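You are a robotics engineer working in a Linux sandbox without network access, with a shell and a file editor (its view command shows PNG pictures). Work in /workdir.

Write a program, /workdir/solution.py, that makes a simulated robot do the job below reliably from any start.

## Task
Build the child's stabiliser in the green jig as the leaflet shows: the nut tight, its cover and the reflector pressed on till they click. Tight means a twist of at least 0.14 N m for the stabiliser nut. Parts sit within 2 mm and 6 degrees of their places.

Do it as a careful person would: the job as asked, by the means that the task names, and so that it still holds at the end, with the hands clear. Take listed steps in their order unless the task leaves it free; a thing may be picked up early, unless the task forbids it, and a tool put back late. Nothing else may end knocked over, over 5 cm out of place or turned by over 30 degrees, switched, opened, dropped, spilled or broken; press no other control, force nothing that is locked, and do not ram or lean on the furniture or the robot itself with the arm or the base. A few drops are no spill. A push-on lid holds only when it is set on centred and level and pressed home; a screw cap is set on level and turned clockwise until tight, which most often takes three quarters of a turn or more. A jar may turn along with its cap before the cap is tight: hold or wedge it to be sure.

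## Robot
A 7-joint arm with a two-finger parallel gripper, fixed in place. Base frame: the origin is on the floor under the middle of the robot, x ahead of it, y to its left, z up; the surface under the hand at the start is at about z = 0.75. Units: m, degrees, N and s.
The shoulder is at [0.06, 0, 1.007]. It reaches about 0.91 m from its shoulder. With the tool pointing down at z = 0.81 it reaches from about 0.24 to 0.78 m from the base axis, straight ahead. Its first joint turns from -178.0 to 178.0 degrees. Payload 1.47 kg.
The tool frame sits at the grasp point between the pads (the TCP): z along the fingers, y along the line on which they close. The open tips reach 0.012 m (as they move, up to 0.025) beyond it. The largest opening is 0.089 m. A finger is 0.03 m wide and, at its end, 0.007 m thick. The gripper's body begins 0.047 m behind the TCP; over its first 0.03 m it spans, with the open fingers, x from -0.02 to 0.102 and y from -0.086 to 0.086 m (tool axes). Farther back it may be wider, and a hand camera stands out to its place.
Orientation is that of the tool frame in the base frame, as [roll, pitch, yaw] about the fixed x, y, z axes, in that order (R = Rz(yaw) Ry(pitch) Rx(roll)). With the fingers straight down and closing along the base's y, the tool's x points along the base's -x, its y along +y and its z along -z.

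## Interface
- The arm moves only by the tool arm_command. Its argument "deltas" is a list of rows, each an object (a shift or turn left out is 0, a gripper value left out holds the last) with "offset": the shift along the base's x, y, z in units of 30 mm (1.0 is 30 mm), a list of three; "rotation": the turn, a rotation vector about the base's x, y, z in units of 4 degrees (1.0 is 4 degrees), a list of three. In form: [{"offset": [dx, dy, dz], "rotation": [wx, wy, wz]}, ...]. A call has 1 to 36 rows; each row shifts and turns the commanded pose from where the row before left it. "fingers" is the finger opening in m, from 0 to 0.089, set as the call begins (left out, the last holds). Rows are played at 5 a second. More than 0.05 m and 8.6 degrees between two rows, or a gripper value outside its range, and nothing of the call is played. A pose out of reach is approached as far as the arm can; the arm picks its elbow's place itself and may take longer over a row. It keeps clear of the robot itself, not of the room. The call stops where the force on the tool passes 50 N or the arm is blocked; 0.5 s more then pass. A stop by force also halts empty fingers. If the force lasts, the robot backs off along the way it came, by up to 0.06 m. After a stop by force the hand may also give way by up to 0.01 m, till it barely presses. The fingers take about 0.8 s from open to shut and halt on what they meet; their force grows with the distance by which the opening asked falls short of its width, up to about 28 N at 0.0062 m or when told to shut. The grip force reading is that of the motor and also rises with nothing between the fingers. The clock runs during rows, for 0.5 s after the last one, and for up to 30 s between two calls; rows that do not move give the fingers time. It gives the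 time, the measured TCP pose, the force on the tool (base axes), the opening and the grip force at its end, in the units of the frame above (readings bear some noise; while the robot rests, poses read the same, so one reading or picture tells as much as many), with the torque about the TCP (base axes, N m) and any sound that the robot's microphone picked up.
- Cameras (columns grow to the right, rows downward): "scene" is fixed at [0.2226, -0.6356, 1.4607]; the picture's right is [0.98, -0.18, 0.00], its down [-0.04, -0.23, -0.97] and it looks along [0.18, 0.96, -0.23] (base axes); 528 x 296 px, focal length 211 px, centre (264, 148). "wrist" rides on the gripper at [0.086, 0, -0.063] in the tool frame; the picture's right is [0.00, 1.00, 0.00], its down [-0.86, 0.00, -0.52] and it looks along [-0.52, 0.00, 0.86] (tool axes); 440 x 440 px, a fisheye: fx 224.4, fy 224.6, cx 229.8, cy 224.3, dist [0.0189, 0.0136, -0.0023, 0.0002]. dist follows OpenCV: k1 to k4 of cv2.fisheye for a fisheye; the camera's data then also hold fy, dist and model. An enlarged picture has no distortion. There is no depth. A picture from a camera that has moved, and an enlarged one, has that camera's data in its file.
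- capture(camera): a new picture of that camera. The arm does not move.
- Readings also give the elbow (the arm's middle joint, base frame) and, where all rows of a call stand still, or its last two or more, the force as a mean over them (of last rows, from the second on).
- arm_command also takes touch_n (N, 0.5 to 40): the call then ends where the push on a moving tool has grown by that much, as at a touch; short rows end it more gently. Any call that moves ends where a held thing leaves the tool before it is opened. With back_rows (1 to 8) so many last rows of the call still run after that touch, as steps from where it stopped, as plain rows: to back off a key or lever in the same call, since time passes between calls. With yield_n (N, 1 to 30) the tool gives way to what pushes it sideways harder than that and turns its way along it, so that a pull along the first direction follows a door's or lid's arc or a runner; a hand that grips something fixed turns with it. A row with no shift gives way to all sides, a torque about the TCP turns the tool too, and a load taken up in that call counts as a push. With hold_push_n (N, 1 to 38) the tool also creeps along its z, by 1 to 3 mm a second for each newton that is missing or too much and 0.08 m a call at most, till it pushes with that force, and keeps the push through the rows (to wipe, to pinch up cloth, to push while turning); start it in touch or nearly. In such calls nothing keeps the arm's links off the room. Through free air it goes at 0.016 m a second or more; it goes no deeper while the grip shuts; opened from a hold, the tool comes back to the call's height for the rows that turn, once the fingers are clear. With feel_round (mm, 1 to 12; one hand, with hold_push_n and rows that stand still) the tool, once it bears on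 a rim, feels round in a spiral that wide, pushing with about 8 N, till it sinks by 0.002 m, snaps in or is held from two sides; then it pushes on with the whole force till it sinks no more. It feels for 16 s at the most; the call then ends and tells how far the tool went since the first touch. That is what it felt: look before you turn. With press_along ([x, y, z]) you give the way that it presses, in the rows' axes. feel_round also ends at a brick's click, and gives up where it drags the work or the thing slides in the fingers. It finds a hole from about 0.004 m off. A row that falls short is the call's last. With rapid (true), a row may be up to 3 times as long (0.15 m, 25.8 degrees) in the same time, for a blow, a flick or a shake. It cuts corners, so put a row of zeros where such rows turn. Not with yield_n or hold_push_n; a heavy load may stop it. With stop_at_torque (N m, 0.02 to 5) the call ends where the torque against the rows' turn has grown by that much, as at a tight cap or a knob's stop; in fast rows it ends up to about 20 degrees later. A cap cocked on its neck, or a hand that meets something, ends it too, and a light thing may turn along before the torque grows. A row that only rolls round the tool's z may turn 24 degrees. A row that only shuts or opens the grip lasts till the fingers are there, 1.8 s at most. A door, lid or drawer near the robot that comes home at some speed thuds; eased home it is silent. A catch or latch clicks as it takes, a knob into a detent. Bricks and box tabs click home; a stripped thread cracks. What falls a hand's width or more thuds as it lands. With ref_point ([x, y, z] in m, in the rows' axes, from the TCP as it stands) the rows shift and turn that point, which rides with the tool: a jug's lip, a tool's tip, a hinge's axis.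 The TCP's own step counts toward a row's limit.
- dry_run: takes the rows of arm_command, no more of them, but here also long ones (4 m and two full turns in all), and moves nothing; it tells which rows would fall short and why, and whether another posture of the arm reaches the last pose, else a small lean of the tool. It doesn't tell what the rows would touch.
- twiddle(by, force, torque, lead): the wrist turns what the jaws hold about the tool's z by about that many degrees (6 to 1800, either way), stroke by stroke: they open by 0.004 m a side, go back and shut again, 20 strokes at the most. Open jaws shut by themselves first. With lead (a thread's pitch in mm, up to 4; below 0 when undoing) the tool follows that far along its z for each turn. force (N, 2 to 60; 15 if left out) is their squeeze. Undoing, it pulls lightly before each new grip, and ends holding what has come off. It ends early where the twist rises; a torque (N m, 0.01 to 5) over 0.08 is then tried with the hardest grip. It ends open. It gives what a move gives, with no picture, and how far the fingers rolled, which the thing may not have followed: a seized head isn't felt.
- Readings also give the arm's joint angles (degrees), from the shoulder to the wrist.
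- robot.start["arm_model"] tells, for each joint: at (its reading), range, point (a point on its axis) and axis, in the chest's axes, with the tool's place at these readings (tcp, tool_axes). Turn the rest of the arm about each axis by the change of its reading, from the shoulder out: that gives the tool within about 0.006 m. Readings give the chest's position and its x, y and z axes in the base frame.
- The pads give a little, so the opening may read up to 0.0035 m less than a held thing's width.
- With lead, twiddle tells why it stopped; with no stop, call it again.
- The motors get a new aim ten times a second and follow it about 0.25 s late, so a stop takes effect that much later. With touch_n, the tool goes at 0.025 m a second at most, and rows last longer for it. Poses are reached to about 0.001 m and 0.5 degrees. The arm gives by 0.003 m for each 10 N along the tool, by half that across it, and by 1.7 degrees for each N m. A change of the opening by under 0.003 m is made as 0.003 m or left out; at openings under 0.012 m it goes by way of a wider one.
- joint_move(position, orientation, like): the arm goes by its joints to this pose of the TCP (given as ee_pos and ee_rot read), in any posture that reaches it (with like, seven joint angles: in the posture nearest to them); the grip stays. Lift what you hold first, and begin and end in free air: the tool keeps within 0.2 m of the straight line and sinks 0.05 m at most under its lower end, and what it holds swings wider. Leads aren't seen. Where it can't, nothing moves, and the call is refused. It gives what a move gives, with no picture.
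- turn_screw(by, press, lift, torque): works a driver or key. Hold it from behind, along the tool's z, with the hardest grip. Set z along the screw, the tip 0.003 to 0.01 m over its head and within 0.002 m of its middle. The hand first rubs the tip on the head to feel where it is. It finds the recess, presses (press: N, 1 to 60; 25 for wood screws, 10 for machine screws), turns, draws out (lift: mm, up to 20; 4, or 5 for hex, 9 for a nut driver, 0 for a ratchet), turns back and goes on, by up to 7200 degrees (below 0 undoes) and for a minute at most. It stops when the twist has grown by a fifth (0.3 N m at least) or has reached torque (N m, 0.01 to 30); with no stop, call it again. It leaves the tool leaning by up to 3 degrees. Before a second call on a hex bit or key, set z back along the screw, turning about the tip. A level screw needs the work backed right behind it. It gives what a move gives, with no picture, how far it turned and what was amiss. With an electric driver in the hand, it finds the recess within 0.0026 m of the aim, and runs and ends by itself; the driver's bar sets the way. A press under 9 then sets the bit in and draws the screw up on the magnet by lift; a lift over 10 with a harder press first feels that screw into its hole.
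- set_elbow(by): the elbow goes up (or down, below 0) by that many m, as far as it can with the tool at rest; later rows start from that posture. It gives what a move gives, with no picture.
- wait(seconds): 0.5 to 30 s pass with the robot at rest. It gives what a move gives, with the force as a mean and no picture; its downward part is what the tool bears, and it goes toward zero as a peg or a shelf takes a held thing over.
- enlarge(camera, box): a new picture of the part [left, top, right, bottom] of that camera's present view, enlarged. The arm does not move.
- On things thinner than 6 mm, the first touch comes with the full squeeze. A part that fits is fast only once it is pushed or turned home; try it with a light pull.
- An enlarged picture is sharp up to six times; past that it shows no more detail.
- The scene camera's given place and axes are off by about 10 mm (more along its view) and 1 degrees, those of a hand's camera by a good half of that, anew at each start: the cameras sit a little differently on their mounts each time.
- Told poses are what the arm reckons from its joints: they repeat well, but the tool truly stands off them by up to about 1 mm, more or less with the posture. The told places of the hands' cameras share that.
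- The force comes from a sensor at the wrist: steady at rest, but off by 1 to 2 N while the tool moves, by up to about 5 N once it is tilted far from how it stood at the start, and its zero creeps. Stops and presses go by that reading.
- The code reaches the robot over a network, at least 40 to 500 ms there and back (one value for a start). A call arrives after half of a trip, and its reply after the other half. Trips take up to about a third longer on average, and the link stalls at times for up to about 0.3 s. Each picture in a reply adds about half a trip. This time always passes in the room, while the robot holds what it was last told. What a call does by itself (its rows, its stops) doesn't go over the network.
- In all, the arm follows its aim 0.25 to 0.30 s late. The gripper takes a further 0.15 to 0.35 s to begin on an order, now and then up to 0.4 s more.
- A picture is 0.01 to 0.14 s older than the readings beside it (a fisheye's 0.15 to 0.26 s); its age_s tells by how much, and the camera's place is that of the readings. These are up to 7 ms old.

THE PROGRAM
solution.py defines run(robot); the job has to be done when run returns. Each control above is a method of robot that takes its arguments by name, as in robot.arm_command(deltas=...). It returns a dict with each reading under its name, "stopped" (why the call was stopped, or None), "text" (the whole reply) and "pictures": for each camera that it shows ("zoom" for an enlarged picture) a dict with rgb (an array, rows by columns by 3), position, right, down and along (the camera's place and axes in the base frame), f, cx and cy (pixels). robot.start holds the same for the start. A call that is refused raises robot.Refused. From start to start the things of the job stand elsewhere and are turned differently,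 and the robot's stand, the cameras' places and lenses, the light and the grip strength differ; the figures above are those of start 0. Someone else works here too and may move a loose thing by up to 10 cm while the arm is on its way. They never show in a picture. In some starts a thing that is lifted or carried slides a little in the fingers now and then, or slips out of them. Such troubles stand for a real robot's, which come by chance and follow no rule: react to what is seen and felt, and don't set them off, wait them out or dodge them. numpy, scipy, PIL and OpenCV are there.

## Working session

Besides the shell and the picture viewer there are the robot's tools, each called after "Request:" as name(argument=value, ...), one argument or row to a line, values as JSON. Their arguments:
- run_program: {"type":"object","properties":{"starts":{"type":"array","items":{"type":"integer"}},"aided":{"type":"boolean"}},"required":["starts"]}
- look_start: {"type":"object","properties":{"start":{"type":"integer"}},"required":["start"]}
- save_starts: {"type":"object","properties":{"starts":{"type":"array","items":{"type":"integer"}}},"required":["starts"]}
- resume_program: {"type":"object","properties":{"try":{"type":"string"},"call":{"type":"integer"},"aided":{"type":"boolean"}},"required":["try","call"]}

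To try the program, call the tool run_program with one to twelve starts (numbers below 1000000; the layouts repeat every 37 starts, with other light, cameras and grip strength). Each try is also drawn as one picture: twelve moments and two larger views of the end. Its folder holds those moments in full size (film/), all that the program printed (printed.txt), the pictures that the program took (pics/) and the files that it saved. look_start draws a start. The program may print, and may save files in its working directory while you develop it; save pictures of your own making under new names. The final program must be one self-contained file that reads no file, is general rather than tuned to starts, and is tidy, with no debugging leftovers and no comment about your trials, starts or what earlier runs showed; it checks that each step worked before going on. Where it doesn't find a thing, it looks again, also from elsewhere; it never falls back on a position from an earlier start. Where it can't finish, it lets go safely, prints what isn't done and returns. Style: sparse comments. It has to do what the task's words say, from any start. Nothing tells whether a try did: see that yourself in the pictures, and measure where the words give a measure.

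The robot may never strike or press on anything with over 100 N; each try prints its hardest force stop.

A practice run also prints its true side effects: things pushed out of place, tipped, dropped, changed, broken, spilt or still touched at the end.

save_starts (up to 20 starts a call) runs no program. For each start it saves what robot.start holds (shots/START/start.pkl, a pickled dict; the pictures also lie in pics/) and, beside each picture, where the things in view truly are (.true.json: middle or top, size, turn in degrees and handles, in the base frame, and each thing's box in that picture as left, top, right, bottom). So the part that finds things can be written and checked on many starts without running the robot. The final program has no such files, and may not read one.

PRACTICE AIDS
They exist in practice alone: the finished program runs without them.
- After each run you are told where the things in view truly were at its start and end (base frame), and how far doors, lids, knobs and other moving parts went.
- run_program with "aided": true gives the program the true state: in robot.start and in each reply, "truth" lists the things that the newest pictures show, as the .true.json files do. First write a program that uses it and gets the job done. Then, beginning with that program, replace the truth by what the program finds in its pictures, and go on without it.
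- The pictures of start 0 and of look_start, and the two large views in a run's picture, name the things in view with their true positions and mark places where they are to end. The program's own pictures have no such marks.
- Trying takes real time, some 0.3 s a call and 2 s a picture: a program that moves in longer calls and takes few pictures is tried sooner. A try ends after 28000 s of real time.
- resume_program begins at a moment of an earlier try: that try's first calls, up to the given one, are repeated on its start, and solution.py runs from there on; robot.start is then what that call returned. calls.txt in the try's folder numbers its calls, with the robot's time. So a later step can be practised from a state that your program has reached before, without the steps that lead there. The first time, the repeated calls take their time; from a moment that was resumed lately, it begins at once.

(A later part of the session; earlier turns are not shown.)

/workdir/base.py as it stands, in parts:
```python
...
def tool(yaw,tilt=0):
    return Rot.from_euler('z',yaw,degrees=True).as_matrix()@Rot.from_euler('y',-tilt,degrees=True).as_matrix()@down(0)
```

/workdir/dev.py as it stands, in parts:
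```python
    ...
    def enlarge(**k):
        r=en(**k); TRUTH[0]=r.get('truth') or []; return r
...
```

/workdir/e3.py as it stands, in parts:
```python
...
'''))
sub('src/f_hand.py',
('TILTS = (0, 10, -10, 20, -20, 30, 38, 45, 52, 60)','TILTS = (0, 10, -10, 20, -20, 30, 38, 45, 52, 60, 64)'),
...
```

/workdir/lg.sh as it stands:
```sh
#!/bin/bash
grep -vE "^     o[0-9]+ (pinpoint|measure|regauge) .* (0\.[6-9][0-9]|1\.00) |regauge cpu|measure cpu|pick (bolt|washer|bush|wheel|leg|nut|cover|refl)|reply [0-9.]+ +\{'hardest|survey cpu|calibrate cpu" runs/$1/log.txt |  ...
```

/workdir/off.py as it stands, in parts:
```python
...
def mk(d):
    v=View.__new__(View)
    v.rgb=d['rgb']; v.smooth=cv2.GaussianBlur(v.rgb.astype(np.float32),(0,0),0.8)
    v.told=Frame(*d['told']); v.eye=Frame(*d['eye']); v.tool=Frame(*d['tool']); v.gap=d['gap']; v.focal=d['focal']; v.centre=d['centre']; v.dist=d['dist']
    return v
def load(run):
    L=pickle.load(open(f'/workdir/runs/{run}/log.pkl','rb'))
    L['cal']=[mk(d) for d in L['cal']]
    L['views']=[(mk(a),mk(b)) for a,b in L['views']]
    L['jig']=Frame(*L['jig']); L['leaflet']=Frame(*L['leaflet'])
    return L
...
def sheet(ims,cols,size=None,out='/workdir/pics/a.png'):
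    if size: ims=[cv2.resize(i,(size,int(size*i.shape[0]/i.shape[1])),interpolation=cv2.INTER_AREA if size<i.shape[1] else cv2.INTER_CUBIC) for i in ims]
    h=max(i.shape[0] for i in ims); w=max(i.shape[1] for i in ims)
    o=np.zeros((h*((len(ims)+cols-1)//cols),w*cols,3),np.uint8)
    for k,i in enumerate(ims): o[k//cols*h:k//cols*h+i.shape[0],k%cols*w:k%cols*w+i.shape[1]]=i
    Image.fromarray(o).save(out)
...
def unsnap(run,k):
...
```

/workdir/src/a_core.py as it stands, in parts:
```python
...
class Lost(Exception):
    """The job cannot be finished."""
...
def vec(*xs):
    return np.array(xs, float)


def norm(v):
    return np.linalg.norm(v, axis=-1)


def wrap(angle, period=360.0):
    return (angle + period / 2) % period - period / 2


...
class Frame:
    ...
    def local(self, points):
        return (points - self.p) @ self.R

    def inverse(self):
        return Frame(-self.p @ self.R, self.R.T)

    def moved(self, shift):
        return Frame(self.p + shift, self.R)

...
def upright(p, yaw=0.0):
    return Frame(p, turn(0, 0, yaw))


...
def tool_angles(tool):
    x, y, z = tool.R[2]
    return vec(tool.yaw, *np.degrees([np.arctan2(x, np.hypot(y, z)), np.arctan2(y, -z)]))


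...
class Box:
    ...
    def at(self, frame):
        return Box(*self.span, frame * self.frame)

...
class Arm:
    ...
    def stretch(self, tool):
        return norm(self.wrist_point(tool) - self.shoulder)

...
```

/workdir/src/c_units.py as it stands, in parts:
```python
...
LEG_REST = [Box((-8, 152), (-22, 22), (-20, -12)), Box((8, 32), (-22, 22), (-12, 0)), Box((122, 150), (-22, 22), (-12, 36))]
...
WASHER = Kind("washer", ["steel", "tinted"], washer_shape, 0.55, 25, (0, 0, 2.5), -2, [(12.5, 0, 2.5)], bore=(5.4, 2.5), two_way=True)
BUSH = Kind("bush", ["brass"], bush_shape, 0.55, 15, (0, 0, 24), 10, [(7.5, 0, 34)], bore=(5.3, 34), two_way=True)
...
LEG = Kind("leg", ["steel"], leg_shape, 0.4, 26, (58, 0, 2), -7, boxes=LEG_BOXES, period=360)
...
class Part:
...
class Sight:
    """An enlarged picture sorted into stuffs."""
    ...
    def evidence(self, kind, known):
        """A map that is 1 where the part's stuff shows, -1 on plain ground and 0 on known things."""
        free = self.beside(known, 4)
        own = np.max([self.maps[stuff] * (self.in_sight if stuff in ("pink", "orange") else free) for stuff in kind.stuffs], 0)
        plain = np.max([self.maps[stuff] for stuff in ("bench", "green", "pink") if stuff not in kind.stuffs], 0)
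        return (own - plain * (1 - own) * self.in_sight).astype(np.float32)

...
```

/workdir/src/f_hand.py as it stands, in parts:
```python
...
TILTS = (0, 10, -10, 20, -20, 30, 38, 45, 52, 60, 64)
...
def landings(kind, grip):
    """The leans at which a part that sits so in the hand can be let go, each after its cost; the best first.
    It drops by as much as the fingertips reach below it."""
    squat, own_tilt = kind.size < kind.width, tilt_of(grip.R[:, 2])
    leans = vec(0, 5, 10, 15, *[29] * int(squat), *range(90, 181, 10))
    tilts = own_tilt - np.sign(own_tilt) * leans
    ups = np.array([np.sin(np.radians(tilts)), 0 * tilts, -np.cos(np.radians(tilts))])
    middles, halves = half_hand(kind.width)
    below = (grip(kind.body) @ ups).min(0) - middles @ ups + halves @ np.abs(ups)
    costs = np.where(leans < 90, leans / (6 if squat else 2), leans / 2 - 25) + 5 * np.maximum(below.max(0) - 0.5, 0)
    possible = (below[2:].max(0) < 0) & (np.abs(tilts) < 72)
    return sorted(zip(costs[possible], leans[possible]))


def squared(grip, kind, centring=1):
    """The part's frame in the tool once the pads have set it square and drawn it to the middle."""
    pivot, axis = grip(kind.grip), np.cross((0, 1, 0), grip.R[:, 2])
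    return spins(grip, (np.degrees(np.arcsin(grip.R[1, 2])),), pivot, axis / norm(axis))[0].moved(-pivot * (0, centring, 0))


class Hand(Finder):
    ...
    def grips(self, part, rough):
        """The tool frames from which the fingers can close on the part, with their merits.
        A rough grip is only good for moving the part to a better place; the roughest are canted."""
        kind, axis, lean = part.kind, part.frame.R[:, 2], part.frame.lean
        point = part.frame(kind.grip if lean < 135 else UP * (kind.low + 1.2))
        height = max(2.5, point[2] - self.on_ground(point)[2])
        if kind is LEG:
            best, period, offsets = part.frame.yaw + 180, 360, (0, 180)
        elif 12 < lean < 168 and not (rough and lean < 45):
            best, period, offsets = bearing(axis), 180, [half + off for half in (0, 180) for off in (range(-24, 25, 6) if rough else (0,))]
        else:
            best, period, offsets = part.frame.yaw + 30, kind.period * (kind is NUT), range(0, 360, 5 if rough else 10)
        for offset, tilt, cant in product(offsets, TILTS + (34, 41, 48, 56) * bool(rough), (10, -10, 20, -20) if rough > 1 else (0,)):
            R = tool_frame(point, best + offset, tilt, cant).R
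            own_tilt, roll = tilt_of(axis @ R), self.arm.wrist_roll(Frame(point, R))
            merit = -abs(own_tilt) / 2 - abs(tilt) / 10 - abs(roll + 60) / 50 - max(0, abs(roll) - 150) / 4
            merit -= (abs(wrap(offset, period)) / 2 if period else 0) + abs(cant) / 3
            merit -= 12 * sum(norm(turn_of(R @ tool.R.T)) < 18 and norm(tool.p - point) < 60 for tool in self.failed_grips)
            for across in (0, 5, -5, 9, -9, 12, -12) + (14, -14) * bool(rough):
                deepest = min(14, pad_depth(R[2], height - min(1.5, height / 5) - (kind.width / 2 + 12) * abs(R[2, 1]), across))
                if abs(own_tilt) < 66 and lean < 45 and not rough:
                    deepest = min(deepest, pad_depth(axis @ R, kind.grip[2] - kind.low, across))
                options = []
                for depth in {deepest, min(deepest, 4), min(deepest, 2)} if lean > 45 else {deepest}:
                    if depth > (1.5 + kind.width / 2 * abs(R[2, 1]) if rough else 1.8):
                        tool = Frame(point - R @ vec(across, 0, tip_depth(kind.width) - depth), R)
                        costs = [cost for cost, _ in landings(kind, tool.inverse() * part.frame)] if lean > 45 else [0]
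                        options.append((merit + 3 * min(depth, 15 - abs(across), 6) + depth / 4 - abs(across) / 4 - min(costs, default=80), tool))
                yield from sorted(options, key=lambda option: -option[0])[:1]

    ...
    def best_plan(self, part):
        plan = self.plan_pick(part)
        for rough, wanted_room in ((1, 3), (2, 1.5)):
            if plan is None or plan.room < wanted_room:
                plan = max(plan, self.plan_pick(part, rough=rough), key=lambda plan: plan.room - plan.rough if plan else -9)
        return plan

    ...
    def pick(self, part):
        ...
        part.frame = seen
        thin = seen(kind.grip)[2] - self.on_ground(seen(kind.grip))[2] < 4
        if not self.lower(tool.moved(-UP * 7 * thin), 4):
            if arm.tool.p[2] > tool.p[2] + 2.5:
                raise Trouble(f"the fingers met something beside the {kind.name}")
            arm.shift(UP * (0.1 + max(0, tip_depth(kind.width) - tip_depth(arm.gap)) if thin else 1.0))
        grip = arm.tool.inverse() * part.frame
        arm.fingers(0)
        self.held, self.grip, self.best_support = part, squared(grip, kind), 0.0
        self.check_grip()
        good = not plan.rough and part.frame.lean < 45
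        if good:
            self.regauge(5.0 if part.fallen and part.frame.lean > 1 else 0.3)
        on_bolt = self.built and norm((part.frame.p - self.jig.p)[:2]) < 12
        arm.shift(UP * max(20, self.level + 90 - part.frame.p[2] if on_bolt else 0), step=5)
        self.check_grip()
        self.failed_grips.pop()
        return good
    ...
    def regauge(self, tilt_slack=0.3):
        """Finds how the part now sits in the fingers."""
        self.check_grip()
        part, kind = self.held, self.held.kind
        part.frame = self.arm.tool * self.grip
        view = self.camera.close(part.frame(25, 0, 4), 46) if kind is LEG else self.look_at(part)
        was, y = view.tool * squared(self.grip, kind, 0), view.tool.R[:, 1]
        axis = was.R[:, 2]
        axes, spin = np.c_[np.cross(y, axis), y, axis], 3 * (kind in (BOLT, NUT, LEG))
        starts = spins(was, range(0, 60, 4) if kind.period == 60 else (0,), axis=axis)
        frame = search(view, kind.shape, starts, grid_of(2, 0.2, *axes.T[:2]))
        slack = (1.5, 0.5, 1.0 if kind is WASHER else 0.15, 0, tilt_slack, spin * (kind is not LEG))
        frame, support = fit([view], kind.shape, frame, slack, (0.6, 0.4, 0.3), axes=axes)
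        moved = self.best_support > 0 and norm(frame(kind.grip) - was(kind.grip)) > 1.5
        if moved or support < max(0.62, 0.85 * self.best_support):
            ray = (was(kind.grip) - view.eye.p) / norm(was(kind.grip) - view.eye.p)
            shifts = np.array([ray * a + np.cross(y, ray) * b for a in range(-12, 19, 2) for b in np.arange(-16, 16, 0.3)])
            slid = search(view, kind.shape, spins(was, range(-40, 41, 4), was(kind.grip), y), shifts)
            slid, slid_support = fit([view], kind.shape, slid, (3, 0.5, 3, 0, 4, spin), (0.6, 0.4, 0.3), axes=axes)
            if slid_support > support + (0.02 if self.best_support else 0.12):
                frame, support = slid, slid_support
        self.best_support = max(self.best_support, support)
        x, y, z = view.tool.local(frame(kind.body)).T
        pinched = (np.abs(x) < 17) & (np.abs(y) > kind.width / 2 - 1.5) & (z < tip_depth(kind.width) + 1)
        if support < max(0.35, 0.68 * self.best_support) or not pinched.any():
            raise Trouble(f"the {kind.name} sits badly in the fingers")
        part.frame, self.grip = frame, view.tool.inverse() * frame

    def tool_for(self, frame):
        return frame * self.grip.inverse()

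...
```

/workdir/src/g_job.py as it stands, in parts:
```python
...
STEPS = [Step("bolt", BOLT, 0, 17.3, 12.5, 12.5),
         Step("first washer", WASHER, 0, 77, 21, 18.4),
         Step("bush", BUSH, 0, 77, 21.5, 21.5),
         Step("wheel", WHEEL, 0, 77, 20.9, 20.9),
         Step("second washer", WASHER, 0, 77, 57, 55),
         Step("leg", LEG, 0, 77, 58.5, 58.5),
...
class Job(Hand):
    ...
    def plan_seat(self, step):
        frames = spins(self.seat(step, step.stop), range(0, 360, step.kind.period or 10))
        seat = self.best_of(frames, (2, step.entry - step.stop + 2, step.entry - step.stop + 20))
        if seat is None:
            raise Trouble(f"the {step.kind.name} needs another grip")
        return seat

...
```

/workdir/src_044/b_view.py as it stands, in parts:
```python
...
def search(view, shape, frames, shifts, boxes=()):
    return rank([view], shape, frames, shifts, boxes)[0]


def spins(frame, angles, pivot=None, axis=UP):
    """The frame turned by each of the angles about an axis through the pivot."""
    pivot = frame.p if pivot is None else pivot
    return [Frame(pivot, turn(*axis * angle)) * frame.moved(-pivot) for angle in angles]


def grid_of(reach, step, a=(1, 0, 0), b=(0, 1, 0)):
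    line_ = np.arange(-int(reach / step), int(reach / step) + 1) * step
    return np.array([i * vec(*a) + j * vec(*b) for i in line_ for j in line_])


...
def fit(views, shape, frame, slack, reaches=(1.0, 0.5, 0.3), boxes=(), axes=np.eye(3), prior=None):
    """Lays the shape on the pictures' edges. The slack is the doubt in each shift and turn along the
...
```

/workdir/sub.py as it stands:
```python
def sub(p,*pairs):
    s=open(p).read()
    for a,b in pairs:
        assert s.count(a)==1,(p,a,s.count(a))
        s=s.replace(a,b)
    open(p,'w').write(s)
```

```bash
cd /workdir && cat > e4.py <<'E'
from sub import sub
sub('src/f_hand.py',
('''    leans = vec(0, 5, 10, 15, *[29] * int(squat), *range(90, 181, 10))
''','''    leans = vec(0, 5, 10, 15, *[29] * int(squat), 90, 100, *range(120, 181, 15))
'''),
('''    costs = np.where(leans < 90, leans / (6 if squat else 2), leans / 2 - 25) + 5 * np.maximum(below.max(0) - 0.5, 0)
    possible = (below[2:].max(0) < 0) & (np.abs(tilts) < 72)
''','''    costs = np.interp(leans, (0, 30, 90, 100, 120), (0, 5 if squat else 15, 20, 25, 65)) + 5 * np.maximum(below.max(0) - 0.5, 0)
    possible = (below[2:].max(0) < 0) & (np.abs(tilts) < 72)
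'''),
('''        for offset, tilt, cant in product(offsets, TILTS + (34, 41, 48, 56) * bool(rough), (10, -10, 20, -20) if rough > 1 else (0,)):
''','''        cants = (0, 6, -6, 10, -10, 14, -14) if kind is LEG else (10, -10, 20, -20) if rough > 1 else (0,)
        for offset, tilt, cant in product(offsets, TILTS + (34, 41, 48, 56) * bool(rough), cants):
'''),
('''            merit -= (abs(wrap(offset, period)) / 2 if period else 0) + abs(cant) / 3
''','''            merit -= (abs(wrap(offset, period)) / 2 if period else 0) + abs(cant) / 3 + 10 * bool(cant)
'''),
('''                options = []
                for depth in''','''                if cant:
                    deepest = min(deepest, 2.5 + kind.width / 2 * abs(R[2, 1]))
                options = []
                for depth in'''),
('''                    if depth > (1.5 + kind.width / 2 * abs(R[2, 1]) if rough else 1.8):
''','''                    if depth > (1.5 if rough else 1.8) + kind.width / 2 * abs(R[2, 1]):
'''),
('''        self.held, self.grip, self.best_support = part, squared(grip, kind), 0.0
''','''        self.held, self.best_support = part, 0.0
        self.grip = grip.moved(-grip(kind.grip) * (0, 1, 0)) if kind is LEG else squared(grip, kind)
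'''),
('''        starts = spins(was, range(0, 60, 4) if kind.period == 60 else (0,), axis=axis)
        frame = search(view, kind.shape, starts, grid_of(2, 0.2, *axes.T[:2]))
        slack = (1.5, 0.5, 1.0 if kind is WASHER else 0.15, 0, tilt_slack, spin * (kind is not LEG))
        frame, support = fit([view], kind.shape, frame, slack, (0.6, 0.4, 0.3), axes=axes)
''','''        cant = np.degrees(np.arcsin(self.grip.R[1, 2]))
        starts = spins(was, range(0, 60, 4) if kind.period == 60 else (0,), axis=axis)
        if abs(cant) > 3:  # the pads need not set a flat part square
            starts = spins(was, np.linspace(0, cant, 5), was(kind.grip), axes[:, 0])
        frame = search(view, kind.shape, starts, grid_of(2, 0.2, *axes.T[:2]))
        slack = (1.5, 0.5, 1.0 if kind is WASHER else 0.15, 2 * (abs(cant) > 3), tilt_slack, spin * (kind is not LEG))
        frame, support = fit([view], kind.shape, frame, slack, (0.6, 0.4, 0.3), axes=axes)
'''),
)
E
python3 e4.py; cat > t44.py <<'E'
from t42 import *
s=unsnap('044_start25',1); s.failed_grips=[]; s.loose=[p for p in s.loose if p.kind is not LEG]
for d in ((0,0),(0,15),(0,30),(-30,-30)):
    s=unsnap('044_start25',1); s.failed_grips=[]; s.loose=[p for p in s.loose if p.kind is not LEG]
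    F=s.jig*upright((238+d[0],38+d[1],20),-4); s.stands=s.stands[:-3]+[b.at(F) for b in LEG_REST]
    p=Part(LEG,F); pl=s.best_plan(p); print(d,pl and (np.round(tool_angles(pl.tool)),round(pl.room,1),pl.rough,pl.gap,pl.tool.local(p.frame(p.kind.grip)).round(1),s.arm.stretch(pl.tool)))
    if pl:
        g=pl.tool.inverse()*F; cant=np.degrees(np.arcsin(g.R[1,2])); sq=pl.tool*squared(g,LEG,0); y=pl.tool.R[:,1]; ax=np.cross(y,sq.R[:,2])
        print(cant,spins(sq,(cant,),sq(LEG.grip),ax)[0].lean, spins(sq,(-cant,),sq(LEG.grip),ax)[0].lean)
        s.held=p; s.grip=g; s.arm.gap=26
        try: f=s.plan_seat(STEPS[5]); print('seat ok',np.round(tool_angles(s.tool_for(f))))
        except Trouble as e: print(e)
E
python3 t44.py
```

```text
(0, 0) (array([86.,  0., 14.]), np.float64(3.0), 0, 40, array([ 0. , -0. , 19.2]), np.float64(632.58333893059))
14.0 27.999999999999996 0.0
seat ok [90.  0. 14.]
(0, 15) (array([ 86., -10.,  14.]), np.float64(2.7), 0, 40, array([ 9. ,  0. , 19.3]), np.float64(634.1132741319615))
13.78307390056751 27.566147801135024 0.0
seat ok [ 90. -10.  14.]
(0, 30) (array([ 86., -20.,  14.]), np.float64(2.1), 0, 40, array([ 9. , -0. , 19.4]), np.float64(635.5410801872592))
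13.140059098376826 26.280118196753655 0.0
seat ok [ 90. -20.  14.]
(-30, -30) (array([86.,  0.,  6.]), 8, 0, 40, array([ 0., -0., 21.]), np.float64(625.0755549874477))
6.000000000000016 12.000000000000048 0.0
seat ok [90.  0.  6.]
```

```bash
cd /workdir && cat > e5.py <<'E'
from sub import sub
sub('src/f_hand.py',
('''        cant = np.degrees(np.arcsin(self.grip.R[1, 2]))
        starts = spins(was, range(0, 60, 4) if kind.period == 60 else (0,), axis=axis)
        if abs(cant) > 3:  # the pads need not set a flat part square
            starts = spins(was, np.linspace(0, cant, 5), was(kind.grip), axes[:, 0])
        frame = search(view, kind.shape, starts, grid_of(2, 0.2, *axes.T[:2]))
''','''        cant, shifts = np.degrees(np.arcsin(self.grip.R[1, 2])), grid_of(2, 0.2, *axes.T[:2])
        if abs(cant) > 3:  # the pads need not set a flat part square
            was = search(view, kind.shape, spins(was, np.linspace(0, -cant, 5), was(kind.grip), axes[:, 0]), shifts)
        frame = search(view, kind.shape, spins(was, range(0, 60, 4) if kind.period == 60 else (0,), axis=axis), shifts)
'''))
E
python3 e5.py; cat >> dev.py <<'E'
_mount=Job.mount
def mount(s):
    if s.arm.reply['time']>CAP: raise Lost('dev time cap')
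    return _mount(s)
Job.mount=mount
CAP=2000
E
./mk.sh; (timeout 3000 python3 ev.py > ev2.out 2>&1 &)
```

```text
(no output)
```

Request:
run_program(
  starts=[22,23,24,25],
  aided=true,
)

```text
start 22: the program ran to its end; ended at 1397 s after 478 calls; force stops 0; side effects: none; picture: runs/045_start22/film.png
truly, at the start (base frame, m): stabiliser axle bolt middle [0.442, 0.386, 0.782], turned -65.0 degrees; stabiliser washer middle [0.663, 0.186, 0.771], turned -41.0 degrees; brass wheel bush middle [0.348, 0.528, 0.767], turned -109.0 degrees; pink stabiliser wheel middle [0.41, 0.655, 0.766], turned -70.0 degrees; stabiliser washer middle [0.697, 0.157, 0.771], turned -41.0 degrees; white stabiliser leg middle [0.753, 0.228, 0.79], turned -39.0 degrees; stabiliser nut middle [0.583, 0.434, 0.754], turned -167.0 degrees; black nut cover middle [0.53, 0.301, 0.759], turned -46.0 degrees
truly, at the end (base frame, m): pink stabiliser wheel middle [0.53, 0.418, 0.788], turned -59.0 degrees; white stabiliser leg middle [0.584, 0.363, 0.828], turned -45.0 degrees; stabiliser washer middle [0.53, 0.417, 0.813], turned 26.0 degrees; black nut cover middle [0.53, 0.417, 0.824], turned -171.0 degrees; stabiliser leaflet middle [0.693, 0.501, 0.883], turned -46.0 degrees; washer peg board middle [0.697, 0.157, 0.762], turned -41.0 degrees; leg rest middle [0.748, 0.231, 0.778], turned -39.0 degrees
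wheel: the move ended early
reflector: the fingers cannot close on the reflector where it lay
reflector: the fingers cannot close on the reflector where it lay
reflector: the fingers cannot close on the reflector where it lay
reflector: the fingers cannot close on the reflector where it lay
reflector: the fingers cannot close on the reflector where it lay
reflector: the fingers cannot close on the reflector where it lay
reflector: the fingers cannot close on the reflector where it lay
Not done: reflector (reflector: too many attempts)

start 23: the program ran to its end; ended at 2038 s after 632 calls; force stops 0; side effects: none; picture: runs/045_start23/film.png
truly, at the start (base frame, m): stabiliser axle bolt middle [0.311, 0.421, 0.782], turned -87.0 degrees; stabiliser washer middle [0.456, 0.176, 0.771], turned -40.0 degrees; brass wheel bush middle [0.248, 0.416, 0.767], turned -21.0 degrees; pink stabiliser wheel middle [0.222, 0.675, 0.766], turned 118.0 degrees; white stabiliser leg middle [0.595, 0.19, 0.79], turned -46.0 degrees; stabiliser nut middle [0.312, 0.361, 0.754], turned -80.0 degrees; black nut cover middle [0.06, 0.608, 0.759], turned 30.0 degrees; round orange reflector middle [0.513, 0.312, 0.757], turned 76.0 degrees; stabiliser leaflet middle [0.521, 0.464, 0.883], turned -45.0 degrees
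truly, at the end (base frame, m): stabiliser axle bolt middle [0.354, 0.382, 0.794], turned -45.0 degrees; pink stabiliser wheel middle [0.354, 0.382, 0.788], turned 113.0 degrees; stabiliser washer middle [0.354, 0.382, 0.806], turned -8.0 degrees; white stabiliser leg middle [0.408, 0.328, 0.828], turned -45.0 degrees; stabiliser washer middle [0.354, 0.382, 0.813], turned 37.0 degrees; stabiliser nut middle [0.254, 0.362, 0.754], turned -90.0 degrees; stabiliser leaflet middle [0.521, 0.464, 0.883], turned -45.0 degrees; washer peg board middle [0.492, 0.148, 0.762], turned -40.0 degrees; leg rest middle [0.591, 0.194, 0.778], turned -46.0 degrees; reflector rest middle [0.672, 0.219, 0.756], turned -45.0 degrees; hand brush middle [0.778, 0.142, 0.789], turned 50.0 degrees
bolt: the nut is no longer where it was
Not done: nut, cover, reflector (dev time cap)

start 24: the program ran to its end; ended at 804 s after 300 calls; force stops 0; side effects: none; picture: runs/045_start24/film.png
truly, at the start (base frame, m): stabiliser axle bolt middle [0.452, 0.298, 0.782], turned 172.0 degrees; stabiliser washer middle [0.542, 0.183, 0.771], turned -40.0 degrees; brass wheel bush middle [0.346, 0.404, 0.767], turned -93.0 degrees; pink stabiliser wheel middle [0.21, 0.632, 0.766], turned 34.0 degrees; stabiliser washer middle [0.577, 0.154, 0.771], turned -40.0 degrees; white stabiliser leg middle [0.613, 0.216, 0.79], turned -48.0 degrees; stabiliser washer middle [0.611, 0.125, 0.771], turned -40.0 degrees; stabiliser nut middle [0.262, 0.472, 0.754], turned 46.0 degrees; black nut cover middle [0.29, 0.525, 0.759], turned -132.0 degrees; round orange reflector middle [0.719, 0.248, 0.759], turned 122.0 degrees
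truly, at the end (base frame, m): pink stabiliser wheel middle [0.389, 0.417, 0.788], turned 24.0 degrees; stabiliser washer middle [0.389, 0.417, 0.807], turned -54.0 degrees; white stabiliser leg middle [0.443, 0.363, 0.828], turned -45.0 degrees; stabiliser washer middle [0.389, 0.417, 0.813], turned 18.0 degrees; black nut cover middle [0.389, 0.417, 0.824], turned -123.0 degrees; round orange reflector middle [0.419, 0.387, 0.814], turned -130.0 degrees; stabiliser leaflet middle [0.531, 0.508, 0.883], turned -45.0 degrees; washer peg board middle [0.577, 0.154, 0.762], turned -40.0 degrees; leg rest middle [0.609, 0.22, 0.778], turned -48.0 degrees; reflector rest middle [0.739, 0.261, 0.756], turned -47.0 degrees
reflector: the reflector is not where it seemed to be
The stabiliser is built.

start 25: the program ran to its end; ended at 877 s after 316 calls; force stops 0; side effects: none; picture: runs/045_start25/film.png
truly, at the start (base frame, m): stabiliser axle bolt middle [0.768, -0.134, 0.782], turned 59.0 degrees; stabiliser washer middle [0.643, -0.308, 0.771], turned -86.0 degrees; brass wheel bush middle [0.652, 0.1, 0.767], turned -41.0 degrees; pink stabiliser wheel middle [0.781, 0.321, 0.766], turned -158.0 degrees; stabiliser washer middle [0.646, -0.353, 0.771], turned -86.0 degrees; white stabiliser leg middle [0.752, -0.338, 0.79], turned -94.0 degrees; stabiliser washer middle [0.649, -0.398, 0.771], turned -86.0 degrees; black nut cover middle [0.745, 0.116, 0.759], turned 169.0 degrees; round orange reflector middle [0.745, -0.069, 0.765], turned 52.0 degrees
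truly, at the end (base frame, m): pink stabiliser wheel middle [0.72, -0.03, 0.788], turned -115.0 degrees; stabiliser washer middle [0.72, -0.03, 0.807], turned -60.0 degrees; white stabiliser leg middle [0.72, -0.107, 0.828], turned -90.0 degrees; stabiliser washer middle [0.72, -0.03, 0.813], turned -24.0 degrees; black nut cover middle [0.72, -0.03, 0.824], turned -169.0 degrees; round orange reflector middle [0.72, -0.073, 0.814], turned 52.0 degrees; stabiliser leaflet middle [0.897, -0.09, 0.883], turned -90.0 degrees; washer peg board middle [0.646, -0.353, 0.762], turned -86.0 degrees; leg rest middle [0.752, -0.332, 0.778], turned -94.0 degrees; reflector rest middle [0.83, -0.37, 0.756], turned -90.0 degrees; hand brush middle [0.85, -0.5, 0.789], turned 5.0 degrees
nut: the nut sits badly in the fingers
The stabiliser is built.
```

```bash
cd /workdir; cat ev2.out; ./lg.sh 045_start22 150 | tail -60
```

```text
033_39_04 leg err 4.1 dl 0 sup 0.58 true 90 est 90 [231. -17.  17.]
033_48_02 nut err 25.2 dl 81 sup 0.16 true 0 est 81 [-111.  -39.    4.]
033_46_03 reflector err 2.7 dl 31 sup 0.36 true 48 est 17 [230.  34.  30.]
033_51_01 reflector err 1.3 dl 125 sup 0.11 true 135 est 10 [26.  1. 46.]
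033_48_06 wheel err 7.5 dl 173 sup 0.39 true 180 est 7 [-75.  -8.  16.]
033_54_06 wheel err 6.5 dl 175 sup 0.43 true 180 est 5 [-247.    0.   13.]
bush 3 / 3 sup [0.71 0.79 0.81] cpu 12.7 shown [9 9 9]
cover 9 / 9 sup [0.   0.16 0.19 0.3  0.31 0.32] cpu 56.8 shown [9 9 9 9]
leg 11 / 12 sup [0.58 0.58 0.6  0.61 0.61 0.61] cpu 57.0 shown [9 9 9 9]
nut 8 / 9 sup [0. 0. 0. 0. 0. 0.] cpu 31.0 shown [9 9 9 9]
reflector 8 / 10 sup [0.59 0.66 0.69 0.71 0.75 0.79] cpu 49.5 shown [9 9 9 9]
washer 19 / 19 sup [0.   0.   0.   0.41 0.48 0.6 ] cpu 32.8 shown [9 9 9 9]
wheel 4 / 6 sup [0.64 0.68 0.68 0.9 ] cpu 74.2 shown [9 9 9 9]
[889s] seek reflector
 o101 find_pose reflector 0.84 [309.3 154.4 0.5] lean 4 moved [0.8 0.2 -0.]
 o102 LOCATE reflector guess [308.2 154.3 0.] 0.84 [309.1 153.9 7.9] true-est [0.4 0.4 -0.5] tilt 0 est 4
 o103 best_of reflector 0.90 [309.2 154.5 0.3] lean 4 moved [-0. -0.1 0.3]
 plan_pick cpu 0.2 reflector None
 plan_pick cpu 2.2 reflector None
 plan_pick cpu 2.0 reflector None
[910s] drag reflector
 plan_drag cpu 6.5 (array([-60., -10., -40.]), array([25.7, -36.9, 0.]))
 TROUBLE in pick the fingers cannot close on the reflector where it lay s4
[940s] seek reflector
 o104 find_pose reflector 0.83 [308.9 153.5 1.2] lean 1 moved [0.3 -0.1 -0.7]
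 o105 LOCATE reflector guess [308.5 154.4 0.] 0.83 [308.9 153.4 8.6] true-est [0.9 0.7 -1.2] tilt 0 est 1
 o106 best_of reflector 0.60 [308.9 153.7 1.2] lean 1 moved [-0.5 -0.2 -0.2]
 plan_pick cpu 0.2 reflector None
 plan_pick cpu 2.3 reflector None
 plan_pick cpu 2.0 reflector None
[962s] drag reflector
 plan_drag cpu 8.2 (array([-60., -10., -40.]), array([25.7, -36.9, 0.]))
 TROUBLE in pick the fingers cannot close on the reflector where it lay s5
[993s] seek reflector
 o107 find_pose reflector 0.67 [308.5 154.8 0.4] lean 3 moved [0.8 -0.3 0.1]
 o108 LOCATE reflector guess [309.7 154. 0.] 0.68 [308.6 154.1 7.5] true-est [0.7 0.1 -0.] tilt 0 est 0
 o109 best_of reflector 0.88 [309. 154.1 0.1] lean 0 moved [0. -0.1 -0.1]
 plan_pick cpu 0.2 reflector None
 plan_pick cpu 2.2 reflector None
 plan_pick cpu 2.9 reflector None
[1014s] drag reflector
 plan_drag cpu 7.9 (array([-75., 0., -40.]), array([36.8, -25.9, 0.]))
 push 4 tip [316.9 156.2 24.7] F [-0.2 0. 0.] gap 0.0
 TROUBLE in pick the fingers cannot close on the reflector where it lay s6
[1041s] seek reflector
 POSTURE False [35. 73. -29. 49. 37. 23. 82.] [-13. 20. 108.]
 o110 find_pose reflector 0.72 [308.9 154.3 0.6] lean 3 moved [0.7 -0.3 -0.2]
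 o111 LOCATE reflector guess [310. 154.1 0.] 0.72 [309. 153.9 8.] true-est [0.5 0.5 -0.6] tilt 0 est 3
 o112 LOCATE reflector guess [203. 77.3 0.] 0.17 [228.1 81.7 3.] lean 89
 o113 LOCATE reflector guess [174.1 76.8 0.] 0.37 [147.9 82.5 9.2] lean 115
 o114 LOCATE reflector guess [244. 76. 0.] 0.13 [261.3 88.4 24.4] lean 87
 o115 LOCATE reflector guess [157.5 -26.9 8.] 0.00 [155.5 -21.4 10.7] lean 76
 o116 LOCATE reflector guess [-31.7 -11.4 34.7] 0.00
 o117 best_of reflector 0.89 [308.7 154.6 0.4] lean 3 moved [-0.1 -0.1 0.2]
 plan_pick cpu 0.3 reflector None
 plan_pick cpu 2.3 reflector None
 plan_pick cpu 2.9 reflector None
[1297s] drag reflector
 plan_drag cpu 7.1 (array([-75., 0., -40.]), array([36.8, -25.9, 0.]))
 push 4 tip [317.2 155.3 22.3] F [-0.7 -0.2 0.1] gap 0.0
 push feel tip [351.8 133. 13.8] F [-1.2 2.7 5.6] gap 0.0
 TROUBLE in pick the fingers cannot close on the reflector where it lay s7
[1331s] seek reflector
 o118 find_pose reflector 0.85 [309. 153.8 0.9] lean 1 moved [0.3 -0.1 -0.4]
 o119 LOCATE reflector guess [309.5 154.5 0.] 0.87 [309.1 153.7 7.8] true-est [0.6 0.6 -0.4] tilt 0 est 0
 o120 best_of reflector 0.90 [309.1 154. 0.5] lean 0 moved [0.1 0.2 -0.]
 plan_pick cpu 0.3 reflector None
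 plan_pick cpu 2.6 reflector None
 plan_pick cpu 3.4 reflector None
[1352s] drag reflector
 plan_drag cpu 7.1 (array([-60., -10., -40.]), array([25.7, -36.9, 0.]))
 TROUBLE in pick the fingers cannot close on the reflector where it lay s8
END 1 bolt[-0.3, 0.4, 44.4] washer[-0.3, 0.4, 20.4] bush[-0.3, 0.4, 38.4] wheel[-1.0, 1.1, 38.4] washer[-0.3, 0.4, 57.4] leg[76.1, 0.2, 78.4] washer[-
```

```bash
cd /workdir && ./lg.sh 045_start23 150 | head -120
```

```text
 o001 best_of cover 0.43 [161.6 64.2 -0.] lean 0 moved [-0.2 0.1 -0.]
 o002 best_of cover 0.44 [161.6 64.2 -0.] lean 0 moved [-0.3 -0. -0.]
 TROUBLE in measure the cover is not where it seemed to be s1
[107s] seek cover
 o003 LOCATE cover guess [164.2 64.9 0.] 0.31 [162.7 72. 17.7] true-est [-460.1 289.3 -8.] tilt 0 est 84
 POSTURE True [92. -37. -89. 151. -20. 23. -59.] [57. 36. -124.]
 o004 LOCATE cover guess [161.8 -25.6 8.] 0.00 [158.8 -17.9 14.6] true-est [-394. 350.3 -4.9] tilt 0 est 69
 o005 LOCATE cover guess [99.5 -11.3 8.] 0.00 [113.4 -6.1 8.4] true-est [-370.1 309.9 1.3] tilt 0 est 16
 o006 LOCATE cover guess [70. 22.3 8.] 0.00
 o007 LOCATE cover guess [293.9 154.1 0.] 0.37 [260.5 149.9 34.3] true-est [-584.4 303. -24.6] tilt 0 est 101
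 POSTURE False [-30. -27. 75. 159. -8. 19. 79.] [-60. 34. 128.]
 o008 LOCATE cover guess [263.9 -68.6 0.] 0.00
 POSTURE False [28. -42. 42. 151. 1. 47. 60.] [-36. 57. 97.]
 o009 LOCATE cover guess [338.8 110.2 0.] 0.00
 o010 LOCATE cover guess [639.8 78. 0.] 0.34 [641.6 69.9 37.2] true-est [-798.2 628.4 -27.5] tilt 0 est 83
 POSTURE False [30. -26. 57. 140. 18. 28. 12.] [-30. 29. 52.]
 o011 find_pose cover 0.77 [-367.8 -46.6 0.3] lean 1 moved [0.7 0.2 -2.]
 o012 LOCATE cover guess [-369.1 -43.9 0.] 0.23 [-367.8 -46.7 9.3] true-est [-0.2 -0.6 0.4] tilt 0 est 1
 o013 LOCATE cover guess [-349.7 -127.2 0.] 0.13 [-362.4 -150.4 6.1] true-est [69. 76.8 3.6] tilt 0 est 117
 o014 LOCATE cover guess [-307.2 84.6 0.] 0.00
 o015 LOCATE cover guess [-285. 210.8 0.] 0.00
 o016 LOCATE cover guess [-275.4 239.7 0.] 0.00
 o017 best_of nut 1.00 [-14.3 -43.7 0.1] lean 0 moved [0.2 0. -0.1]
 o018 best_of nut 1.00 [-14.3 -43.7 0.1] lean 0 moved [0.1 -0. -0.1]
 plan_pick cpu 0.6 nut angles [50. 0. 0.] gap 31 room 8.0 pad [12. 0. 21.1]
 o019 pinpoint nut 0.21 [-13.4 -42.5 -0.2] lean 0 moved [-0.3 -0.6 0.4]
 o020 support nut 0.08 [-13.4 -42.5 -0.2] lean 0 moved [0. 0. 0.]
 o021 pinpoint nut 0.22 [-13.8 -44.7 -9.7] lean 7 moved [-1.1 0.4 -0.8]
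 o022 pinpoint nut 0.08 [-12.8 -42.2 0.1] lean 0 moved [-0. -0. -0.]
 o023 support nut 0.09 [-13.8 -44.6 -9.7] lean 7 moved [0.1 0. 0.]
 TROUBLE in pick the nut is no longer where it was s2
[570s] seek nut
 o024 find_pose nut 0.69 [-57.1 -84.4 0.3] lean 1 moved [0. 0.1 0.]
 o025 LOCATE nut guess [-57. -84.1 0.] 0.00 [-57.2 -84.3 4.5] true-est [-0. -0.8 0.2] tilt 0 est 1
 o026 LOCATE nut guess [-37. -24.4 8.] 0.00 [-33.1 -25. 6.5] true-est [-58.9 -26. -1.8] tilt 0 est 81
 o027 LOCATE nut guess [-4.3 -1.4 8.] 0.00
 o028 LOCATE nut guess [-369.8 -49.2 0.] 0.26 [-367.4 -54.9 21.] true-est [199.3 -240.5 -16.3] tilt 0 est 86
 POSTURE False [48. -36. -38. 152. -20. 30. -9.] [27. 31. -48.]
 POSTURE True [118. -33. -105. 142. -12. 19. -60.] [61. 32. -122.]
 o029 LOCATE nut guess [165.9 58.1 0.] 0.20 [162.5 68.3 19.8] true-est [-263.4 45.7 -15.] tilt 0 est 65
 o030 LOCATE nut guess [-384.5 223.4 0.] 0.00
 o031 LOCATE nut guess [-370.3 252.2 0.] 0.00
 o032 LOCATE nut guess [-338.1 294.6 0.] 0.00
 o033 LOCATE nut guess [-292. 148. 0.] 0.00 [-306.7 128.4 52.1] true-est [26.9 -327.7 -47.4] tilt 0 est 24
 o034 LOCATE nut guess [-338.5 84.9 0.] 0.00
 o035 LOCATE nut guess [-426.1 209.9 0.] 0.00
 o036 LOCATE nut guess [-446.1 207.2 0.] 0.00
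 o037 LOCATE nut guess [-328.1 134. 0.] 0.00 [-329.3 112. 27.6] true-est [54.5 -332. -22.9] tilt 0 est 62
 o038 LOCATE nut guess [472. 2.4 0.] 0.00
 o039 LOCATE nut guess [-338.5 114.6 0.] 0.00
 o040 LOCATE nut guess [-411.1 260.8 0.] 0.00
 o041 LOCATE nut guess [-496. 209. 0.] 0.00
 POSTURE True [94. -17. -100. 121. -11. 28. -15.] [26. 30. -45.]
 o042 LOCATE nut guess [453.5 66.6 0.] 0.00
 o043 best_of cover 0.53 [162.2 64.2 0.1] lean 0 moved [0.3 0.1 0.]
 TROUBLE in measure the cover is not where it seemed to be s3
[1151s] seek cover
 o044 LOCATE cover guess [163.9 64.9 0.] 0.33 [164.5 70. 12.3] true-est [-460.1 292. -2.5] tilt 0 est 95
 o045 LOCATE cover guess [160. -25.3 8.] 0.00
 o046 LOCATE cover guess [328.3 108.7 0.] 0.00
 o047 LOCATE cover guess [90.9 -125.2 0.] 0.00
 o048 LOCATE cover guess [-3.6 -1.7 8.] 0.00 [1.9 2.7 9.6] true-est [-297.3 225. 0.2] tilt 0 est 169
 o049 LOCATE cover guess [-35.7 -23.2 8.] 0.00 [-36.3 -17.9 16.9] true-est [-255.7 212.8 -7.2] tilt 0 est 72
 POSTURE False [46. -40. 26. 158. 13. 31. 11.] [-23. 32. 42.]
 o050 LOCATE cover guess [-160. 143.5 0.] 0.37 [-142.7 146.7 15.2] true-est [-296.3 21. -5.5] tilt 0 est 79
 o051 find_pose cover 0.72 [-367.5 -46.5 -0.4] lean 2 moved [-0.2 -0.1 -2.]
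 o052 LOCATE cover guess [-368.6 -44.7 0.] 0.27 [-367.7 -46.9 8.6] true-est [-0.2 -0.3 1.1] tilt 0 est 2
 POSTURE False [41. 56. 73. 91. -55. 75. 47.] [-0. 57. 16.]
 reply 1500.5 {'OOR': 'row 1'} [72. 30. 24. 95. -14. 58. 24.]
 ELBOW [0.217, 0.2009, 1.16] [0.1, 0.187, 1.2348] [41. 56. 73. 91. -55. 75. 47.] [72. 30. 24. 95. -14. 58. 24.] dt 31.8 moved [-0.9 -0.2 0.4]
 o053 LOCATE cover guess [-349.4 -122.3 0.] 0.00
 o054 LOCATE cover guess [-337.5 295.2 0.] 0.00
 o055 LOCATE cover guess [-362.1 255.3 0.] 0.00
 o056 LOCATE cover guess [-486.1 154. 0.] 0.00
 o057 LOCATE cover guess [-290.1 248.6 0.] 0.00
 o058 LOCATE cover guess [-497.5 207.3 0.] 0.00
 plan_pick cpu 0.2 nut angles [150. 0. 0.] gap 31 room 8.0 pad [0. -0. 21.1]
 plan_pick cpu 2.7 reflector angles [50. 0. 0.] gap 37 room 3.8 pad [0. -0. 20.9]
 o059 best_of bolt 1.00 [-57.9 -2.4 -0.1] lean 0 moved [-0. 0.2 0.1]
 o060 best_of bolt 1.00 [-57.9 -2.4 -0.1] lean 0 moved [0. 0. 0.1]
 plan_pick cpu 0.3 bolt angles [123. 0. 0.] gap 24 room 8.0 pad [0. -0. 10.9]
 o062 support bolt 0.72 [-58. -2.8 0.1] lean 0 moved [0.1 -0.2 0.]
[1659s] insert bolt
 push 4 foot [0.2 0.1 16.5] F [-0.5 -1.2 0.3] gap 10.1
 reply 1689.6 {'the tool went since the first touch': [-0.0012, -0.0016, -0.006]} 
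 push feel foot [0.1 -1.2 10.5] F [2.4 0.4 7.3] gap 10.1
 push 4 foot [0. -1.1 10.6] F [0.1 -0.3 0.5] gap 10.1
 o066 find_on_axis bolt 0.93 [-0.1 -0.2 11.8] lean 0 moved [0.8 0.2 -0.4]
 plan_pick cpu 0.2 nut angles [150. 0. 0.] gap 31 room 8.0 pad [0. -0. 21.1]
 plan_pick cpu 2.8 reflector angles [50. 0. 0.] gap 37 room 3.8 pad [0. -0. 20.9]
 o067 best_of washer 0.88 [217.8 -73.3 19.7] lean 0 moved [-0.2 0.1 0.3]
 o068 best_of washer 0.88 [217.8 -73.3 19.7] lean 0 moved [-0.1 0.4 0.3]
 plan_pick cpu 0.3 washer angles [120. 0. 0.] gap 39 room 7.6 pad [0. -0. 20.4]
 o070 support washer 0.87 [218. -73.4 20.2] lean 0 moved [-0. -0. -0.]
[1718s] insert first washer
 o074 find_on_axis washer 0.68 [-0.3 0.8 19.5] lean 0 moved [0.3 0.1 -0.4]
 plan_pick cpu 0.2 nut angles [150. 0. 0.] gap 31 room 8.0 pad [0. -0. 21.1]
 plan_pick cpu 2.9 reflector angles [50. 0. 0.] gap 37 room 3.8 pad [0. -0. 20.9]
 o075 best_of bush 0.85 [-99.3 -50.7 0.1] lean 0 moved [0.1 -0. -0.]
 o076 best_of bush 0.84 [-99.3 -50.7 0.] lean 0 moved [0.2 -0. 0.]
 plan_pick cpu 17.2 bush angles [60. -20. 0.] gap 29 room 1.4 pad [-9. 0. 18.8]
 plan_pick cpu 161.9 bush angles [20. 38. 0.] gap 22 room 0.7 ROUGH pad [-14. -0. 11.]
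 plan_pick cpu 5.5 bush angles [125. 0. -10.] gap 22 room 4.1 ROUGH ROUGH pad [0. 0. 21.2]
 o078 support bush 0.95 [-99.3 -50.7 0.2] lean 0 moved [0. -0. -0.]
[1795s] put_down
 plan_rest cpu 0.1 [-153. 1.1 0.] lean 0 tool [140. 0. 0.]
 push 3 foot [-152.6 0.8 -0.3] F [-0.6 -0.5 0.6] gap 14.4
 o079 best_of bush 0.85 [-152.4 1.4 0.1] lean 0 moved [-0.1 -0.1 -0.1]
 o080 best_of bush 0.86 [-152.4 1.4 0.1] lean 0 moved [0.1 0.1 -0.]
 plan_pick cpu 0.3 bush angles [130. 0. 0.] gap 29 room 8.0 pad [0. -0. 11.]
 o082 support bush 0.95 [-152.4 1.5 0.3] lean 0 moved [-0. 0. 0.]
[1822s] insert bush
 push 4 foot [-0.1 0. 21.8] F [-0.6 -0.1 0.] gap 14.8
 o086 find_on_axis bush 0.70 [0.1 0.6 22.1] lean 0 moved [0.3 0.3 -0.5]
 plan_pick cpu 0.2 nut angles [150. 0. 0.] gap 31 room 8.0 pad [0. -0. 21.1]
 plan_pick cpu 0.1 reflector angles [130. 0. 0.] gap 37 room 8.0 pad [0. -0. 20.9]
 o087 best_of wheel 0.82 [-300.6 115.4 -0.1] lean 0 moved [0. -0.5 0.1]
 o088 best_of wheel 0.81 [-300.6 115.4 -0.1] lean 0 moved [0.1 -0.3 0.2]
 plan_pick cpu 0.2 wheel angles [140. 0. 0.] gap 44 room 8.0 pad [0. -0. 17.7]
 o090 support wheel 0.80 [-300.5 115.6 -0.5] lean 0 moved [-0.1 0.1 0.1]
```

```bash
cd /workdir && awk '$2>905 && $2<945' runs/045_start22/calls.txt | cut -c1-200; cat > t45.py <<'E'
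from off import *
ims=[]
for n in ('012','025','052'):
    d=pickle.load(open(f'runs/045_start23/l{n}.pkl','rb')); kind=globals()[d['kind'].upper()]
    boxes=[Box(*sp,Frame(p,R)) for sp,p,R in d['boxes']]
    for v in d['views'][:2]:
        v=mk(v); S=Sight(v,d['tint'],boxes); e=S.evidence(kind,d['known'])
        ims+=[v.rgb,np.dstack([((e+1)*127).astype(np.uint8)]*3)]
sheet(ims,4,300)
s=unsnap('045_start23',3)
b=[p for p in s.loose if p.kind is BUSH][0]
for nm,P in (('bulk',s.bulk),('clutter',s.clutter)):
    q=P[norm((P-b.middle)[:,:2])<90]; print(nm,len(q),s.jig.local(q).round()[:40].tolist())
print([(p.kind.name,s.jig.local(p.frame.p).round()) for p in s.loose])
E
python3 t45.py; grep "survey cpu" runs/045_start23/log.txt
```

```text
335 910.4 s arm_command
336 910.5 s enlarge
337 924.7 s arm_command
338 931.8 s arm_command
339 934.4 s arm_command
340 936.0 s arm_command
341 937.8 s arm_command
342 938.9 s wait
343 940.5 s arm_command
344 943.8 s arm_command
bulk 0 []
clutter 0 []
[('bolt', array([-57.,  -3.,   0.])), ('washer', array([262., -70.,  20.])), ('washer', array([307., -65.,  20.])), ('washer', array([217., -74.,  20.])), ('bush', array([-99., -50.,   0.])), ('wheel', array([-300.,  115.,    0.])), ('leg', array([232.,  37.,  20.])), ('nut', array([-57., -84.,   0.])), ('reflector', array([-99., -53.,   0.]))]
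  survey cpu 71.9 bolt[-58,-3,0] wash[262,-70,20] wash[217,-74,20] wash[307,-65,20] bush[-99,-50,0] whee[-300,115,0] leg[229,37,20] nut[-15,-44,0] refl[-102,-51,0] clutter 393 bulk 1026
  survey cpu 76.0 bolt[-57,-3,0] wash[262,-70,20] wash[307,-65,20] wash[217,-74,20] bush[-99,-50,0] whee[-300,115,0] leg[232,37,20] nut[-57,-84,0] refl[-99,-53,0] clutter 609 bulk 1314
```

View /workdir/pics/a.png

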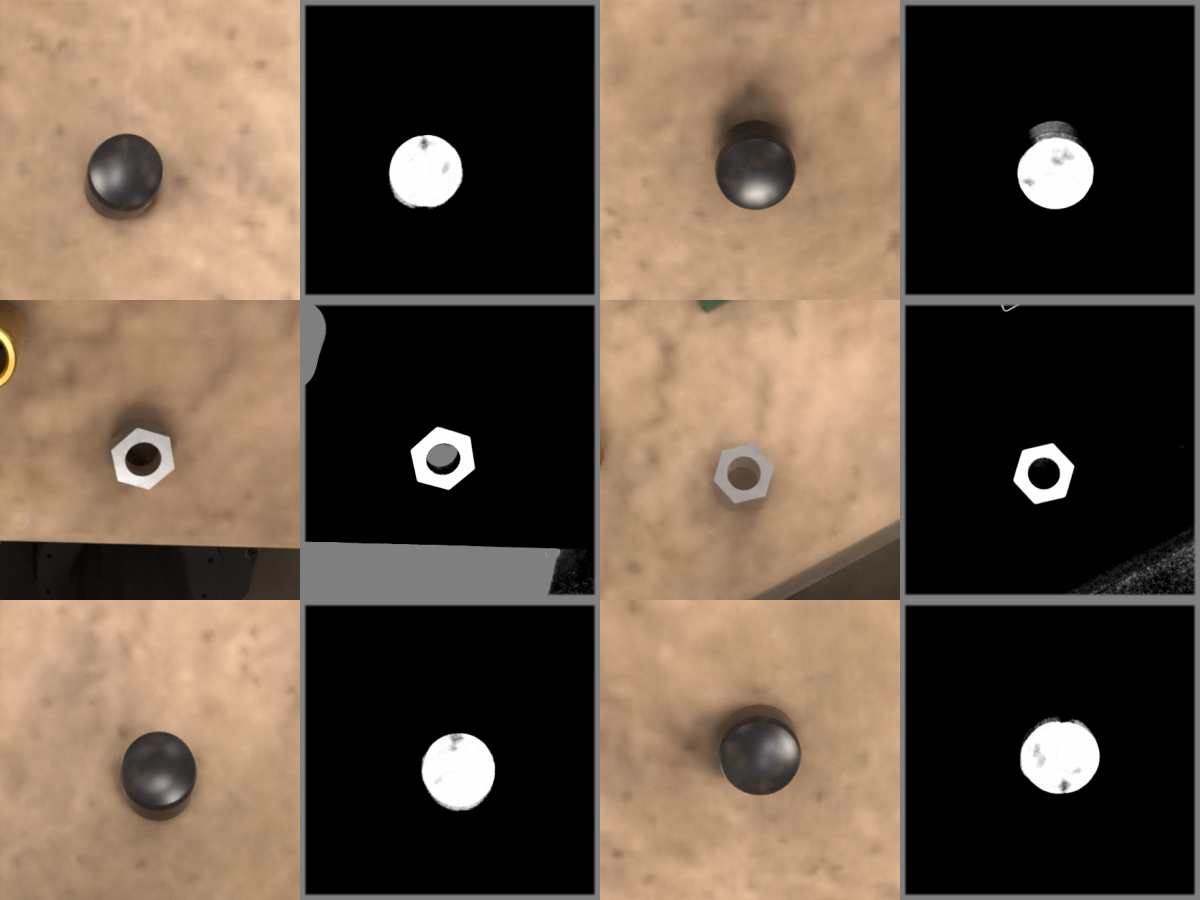

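```bash
cd /workdir && cat > solution.py <<'E'
import numpy as np, cv2
def run(robot):
    r=robot.capture(camera="wrist"); print(r['ee_pos'],r['ee_rot'],r['joint angles'],r['finger_gap'])
    cv2.imwrite('w.png',r['pictures']['wrist']['rgb'][...,::-1])
    r=robot.enlarge(camera="wrist",box=[170,190,290,310]); cv2.imwrite('z.png',r['pictures']['zoom']['rgb'][...,::-1])
    print([(t['name'],t['centre']) for t in r['truth'] if 'refl' in t['name']])
E
```

```text
(no output)
```

Request:
resume_program(
  try="045_start22",
  call=340,
  aided=true,
)

```text
start 22: the program crashed; ended at 936 s after 1 calls; force stops 0; side effects: stab reflector is still touched; picture: runs/046_start22/film.png
truly, at the start (base frame, m): stabiliser axle bolt middle [0.442, 0.386, 0.782], turned -65.0 degrees; stabiliser washer middle [0.663, 0.186, 0.771], turned -41.0 degrees; brass wheel bush middle [0.348, 0.528, 0.767], turned -109.0 degrees; pink stabiliser wheel middle [0.41, 0.655, 0.766], turned -70.0 degrees; stabiliser washer middle [0.697, 0.157, 0.771], turned -41.0 degrees; white stabiliser leg middle [0.753, 0.228, 0.79], turned -39.0 degrees; stabiliser nut middle [0.583, 0.434, 0.754], turned -167.0 degrees; black nut cover middle [0.53, 0.301, 0.759], turned -46.0 degrees
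truly, at the end (base frame, m): pink stabiliser wheel middle [0.53, 0.418, 0.788], turned -59.0 degrees; white stabiliser leg middle [0.584, 0.363, 0.828], turned -45.0 degrees; round orange reflector middle [0.859, 0.308, 0.758], turned 30.0 degrees; reflector rest middle [0.849, 0.254, 0.756], turned -45.0 degrees; leg rest middle [0.748, 0.231, 0.778], turned -39.0 degrees; hand brush middle [0.955, 0.177, 0.789], turned 50.0 degrees; washer peg board middle [0.697, 0.157, 0.762], turned -41.0 degrees; stabiliser leaflet middle [0.692, 0.5, 0.883], turned -46.0 degrees; grease brush middle [1.16, 0.481, 0.758], turned 39.0 degrees
Traceback (most recent call last):
  File "solution.py", line 3, in run
    r=robot.capture(camera="wrist"); print(r['ee_pos'],r['ee_rot'],r['joint angles'],r['finger_gap'])
                                           ~^^^^^^^^^^
KeyError: 'ee_pos'
```

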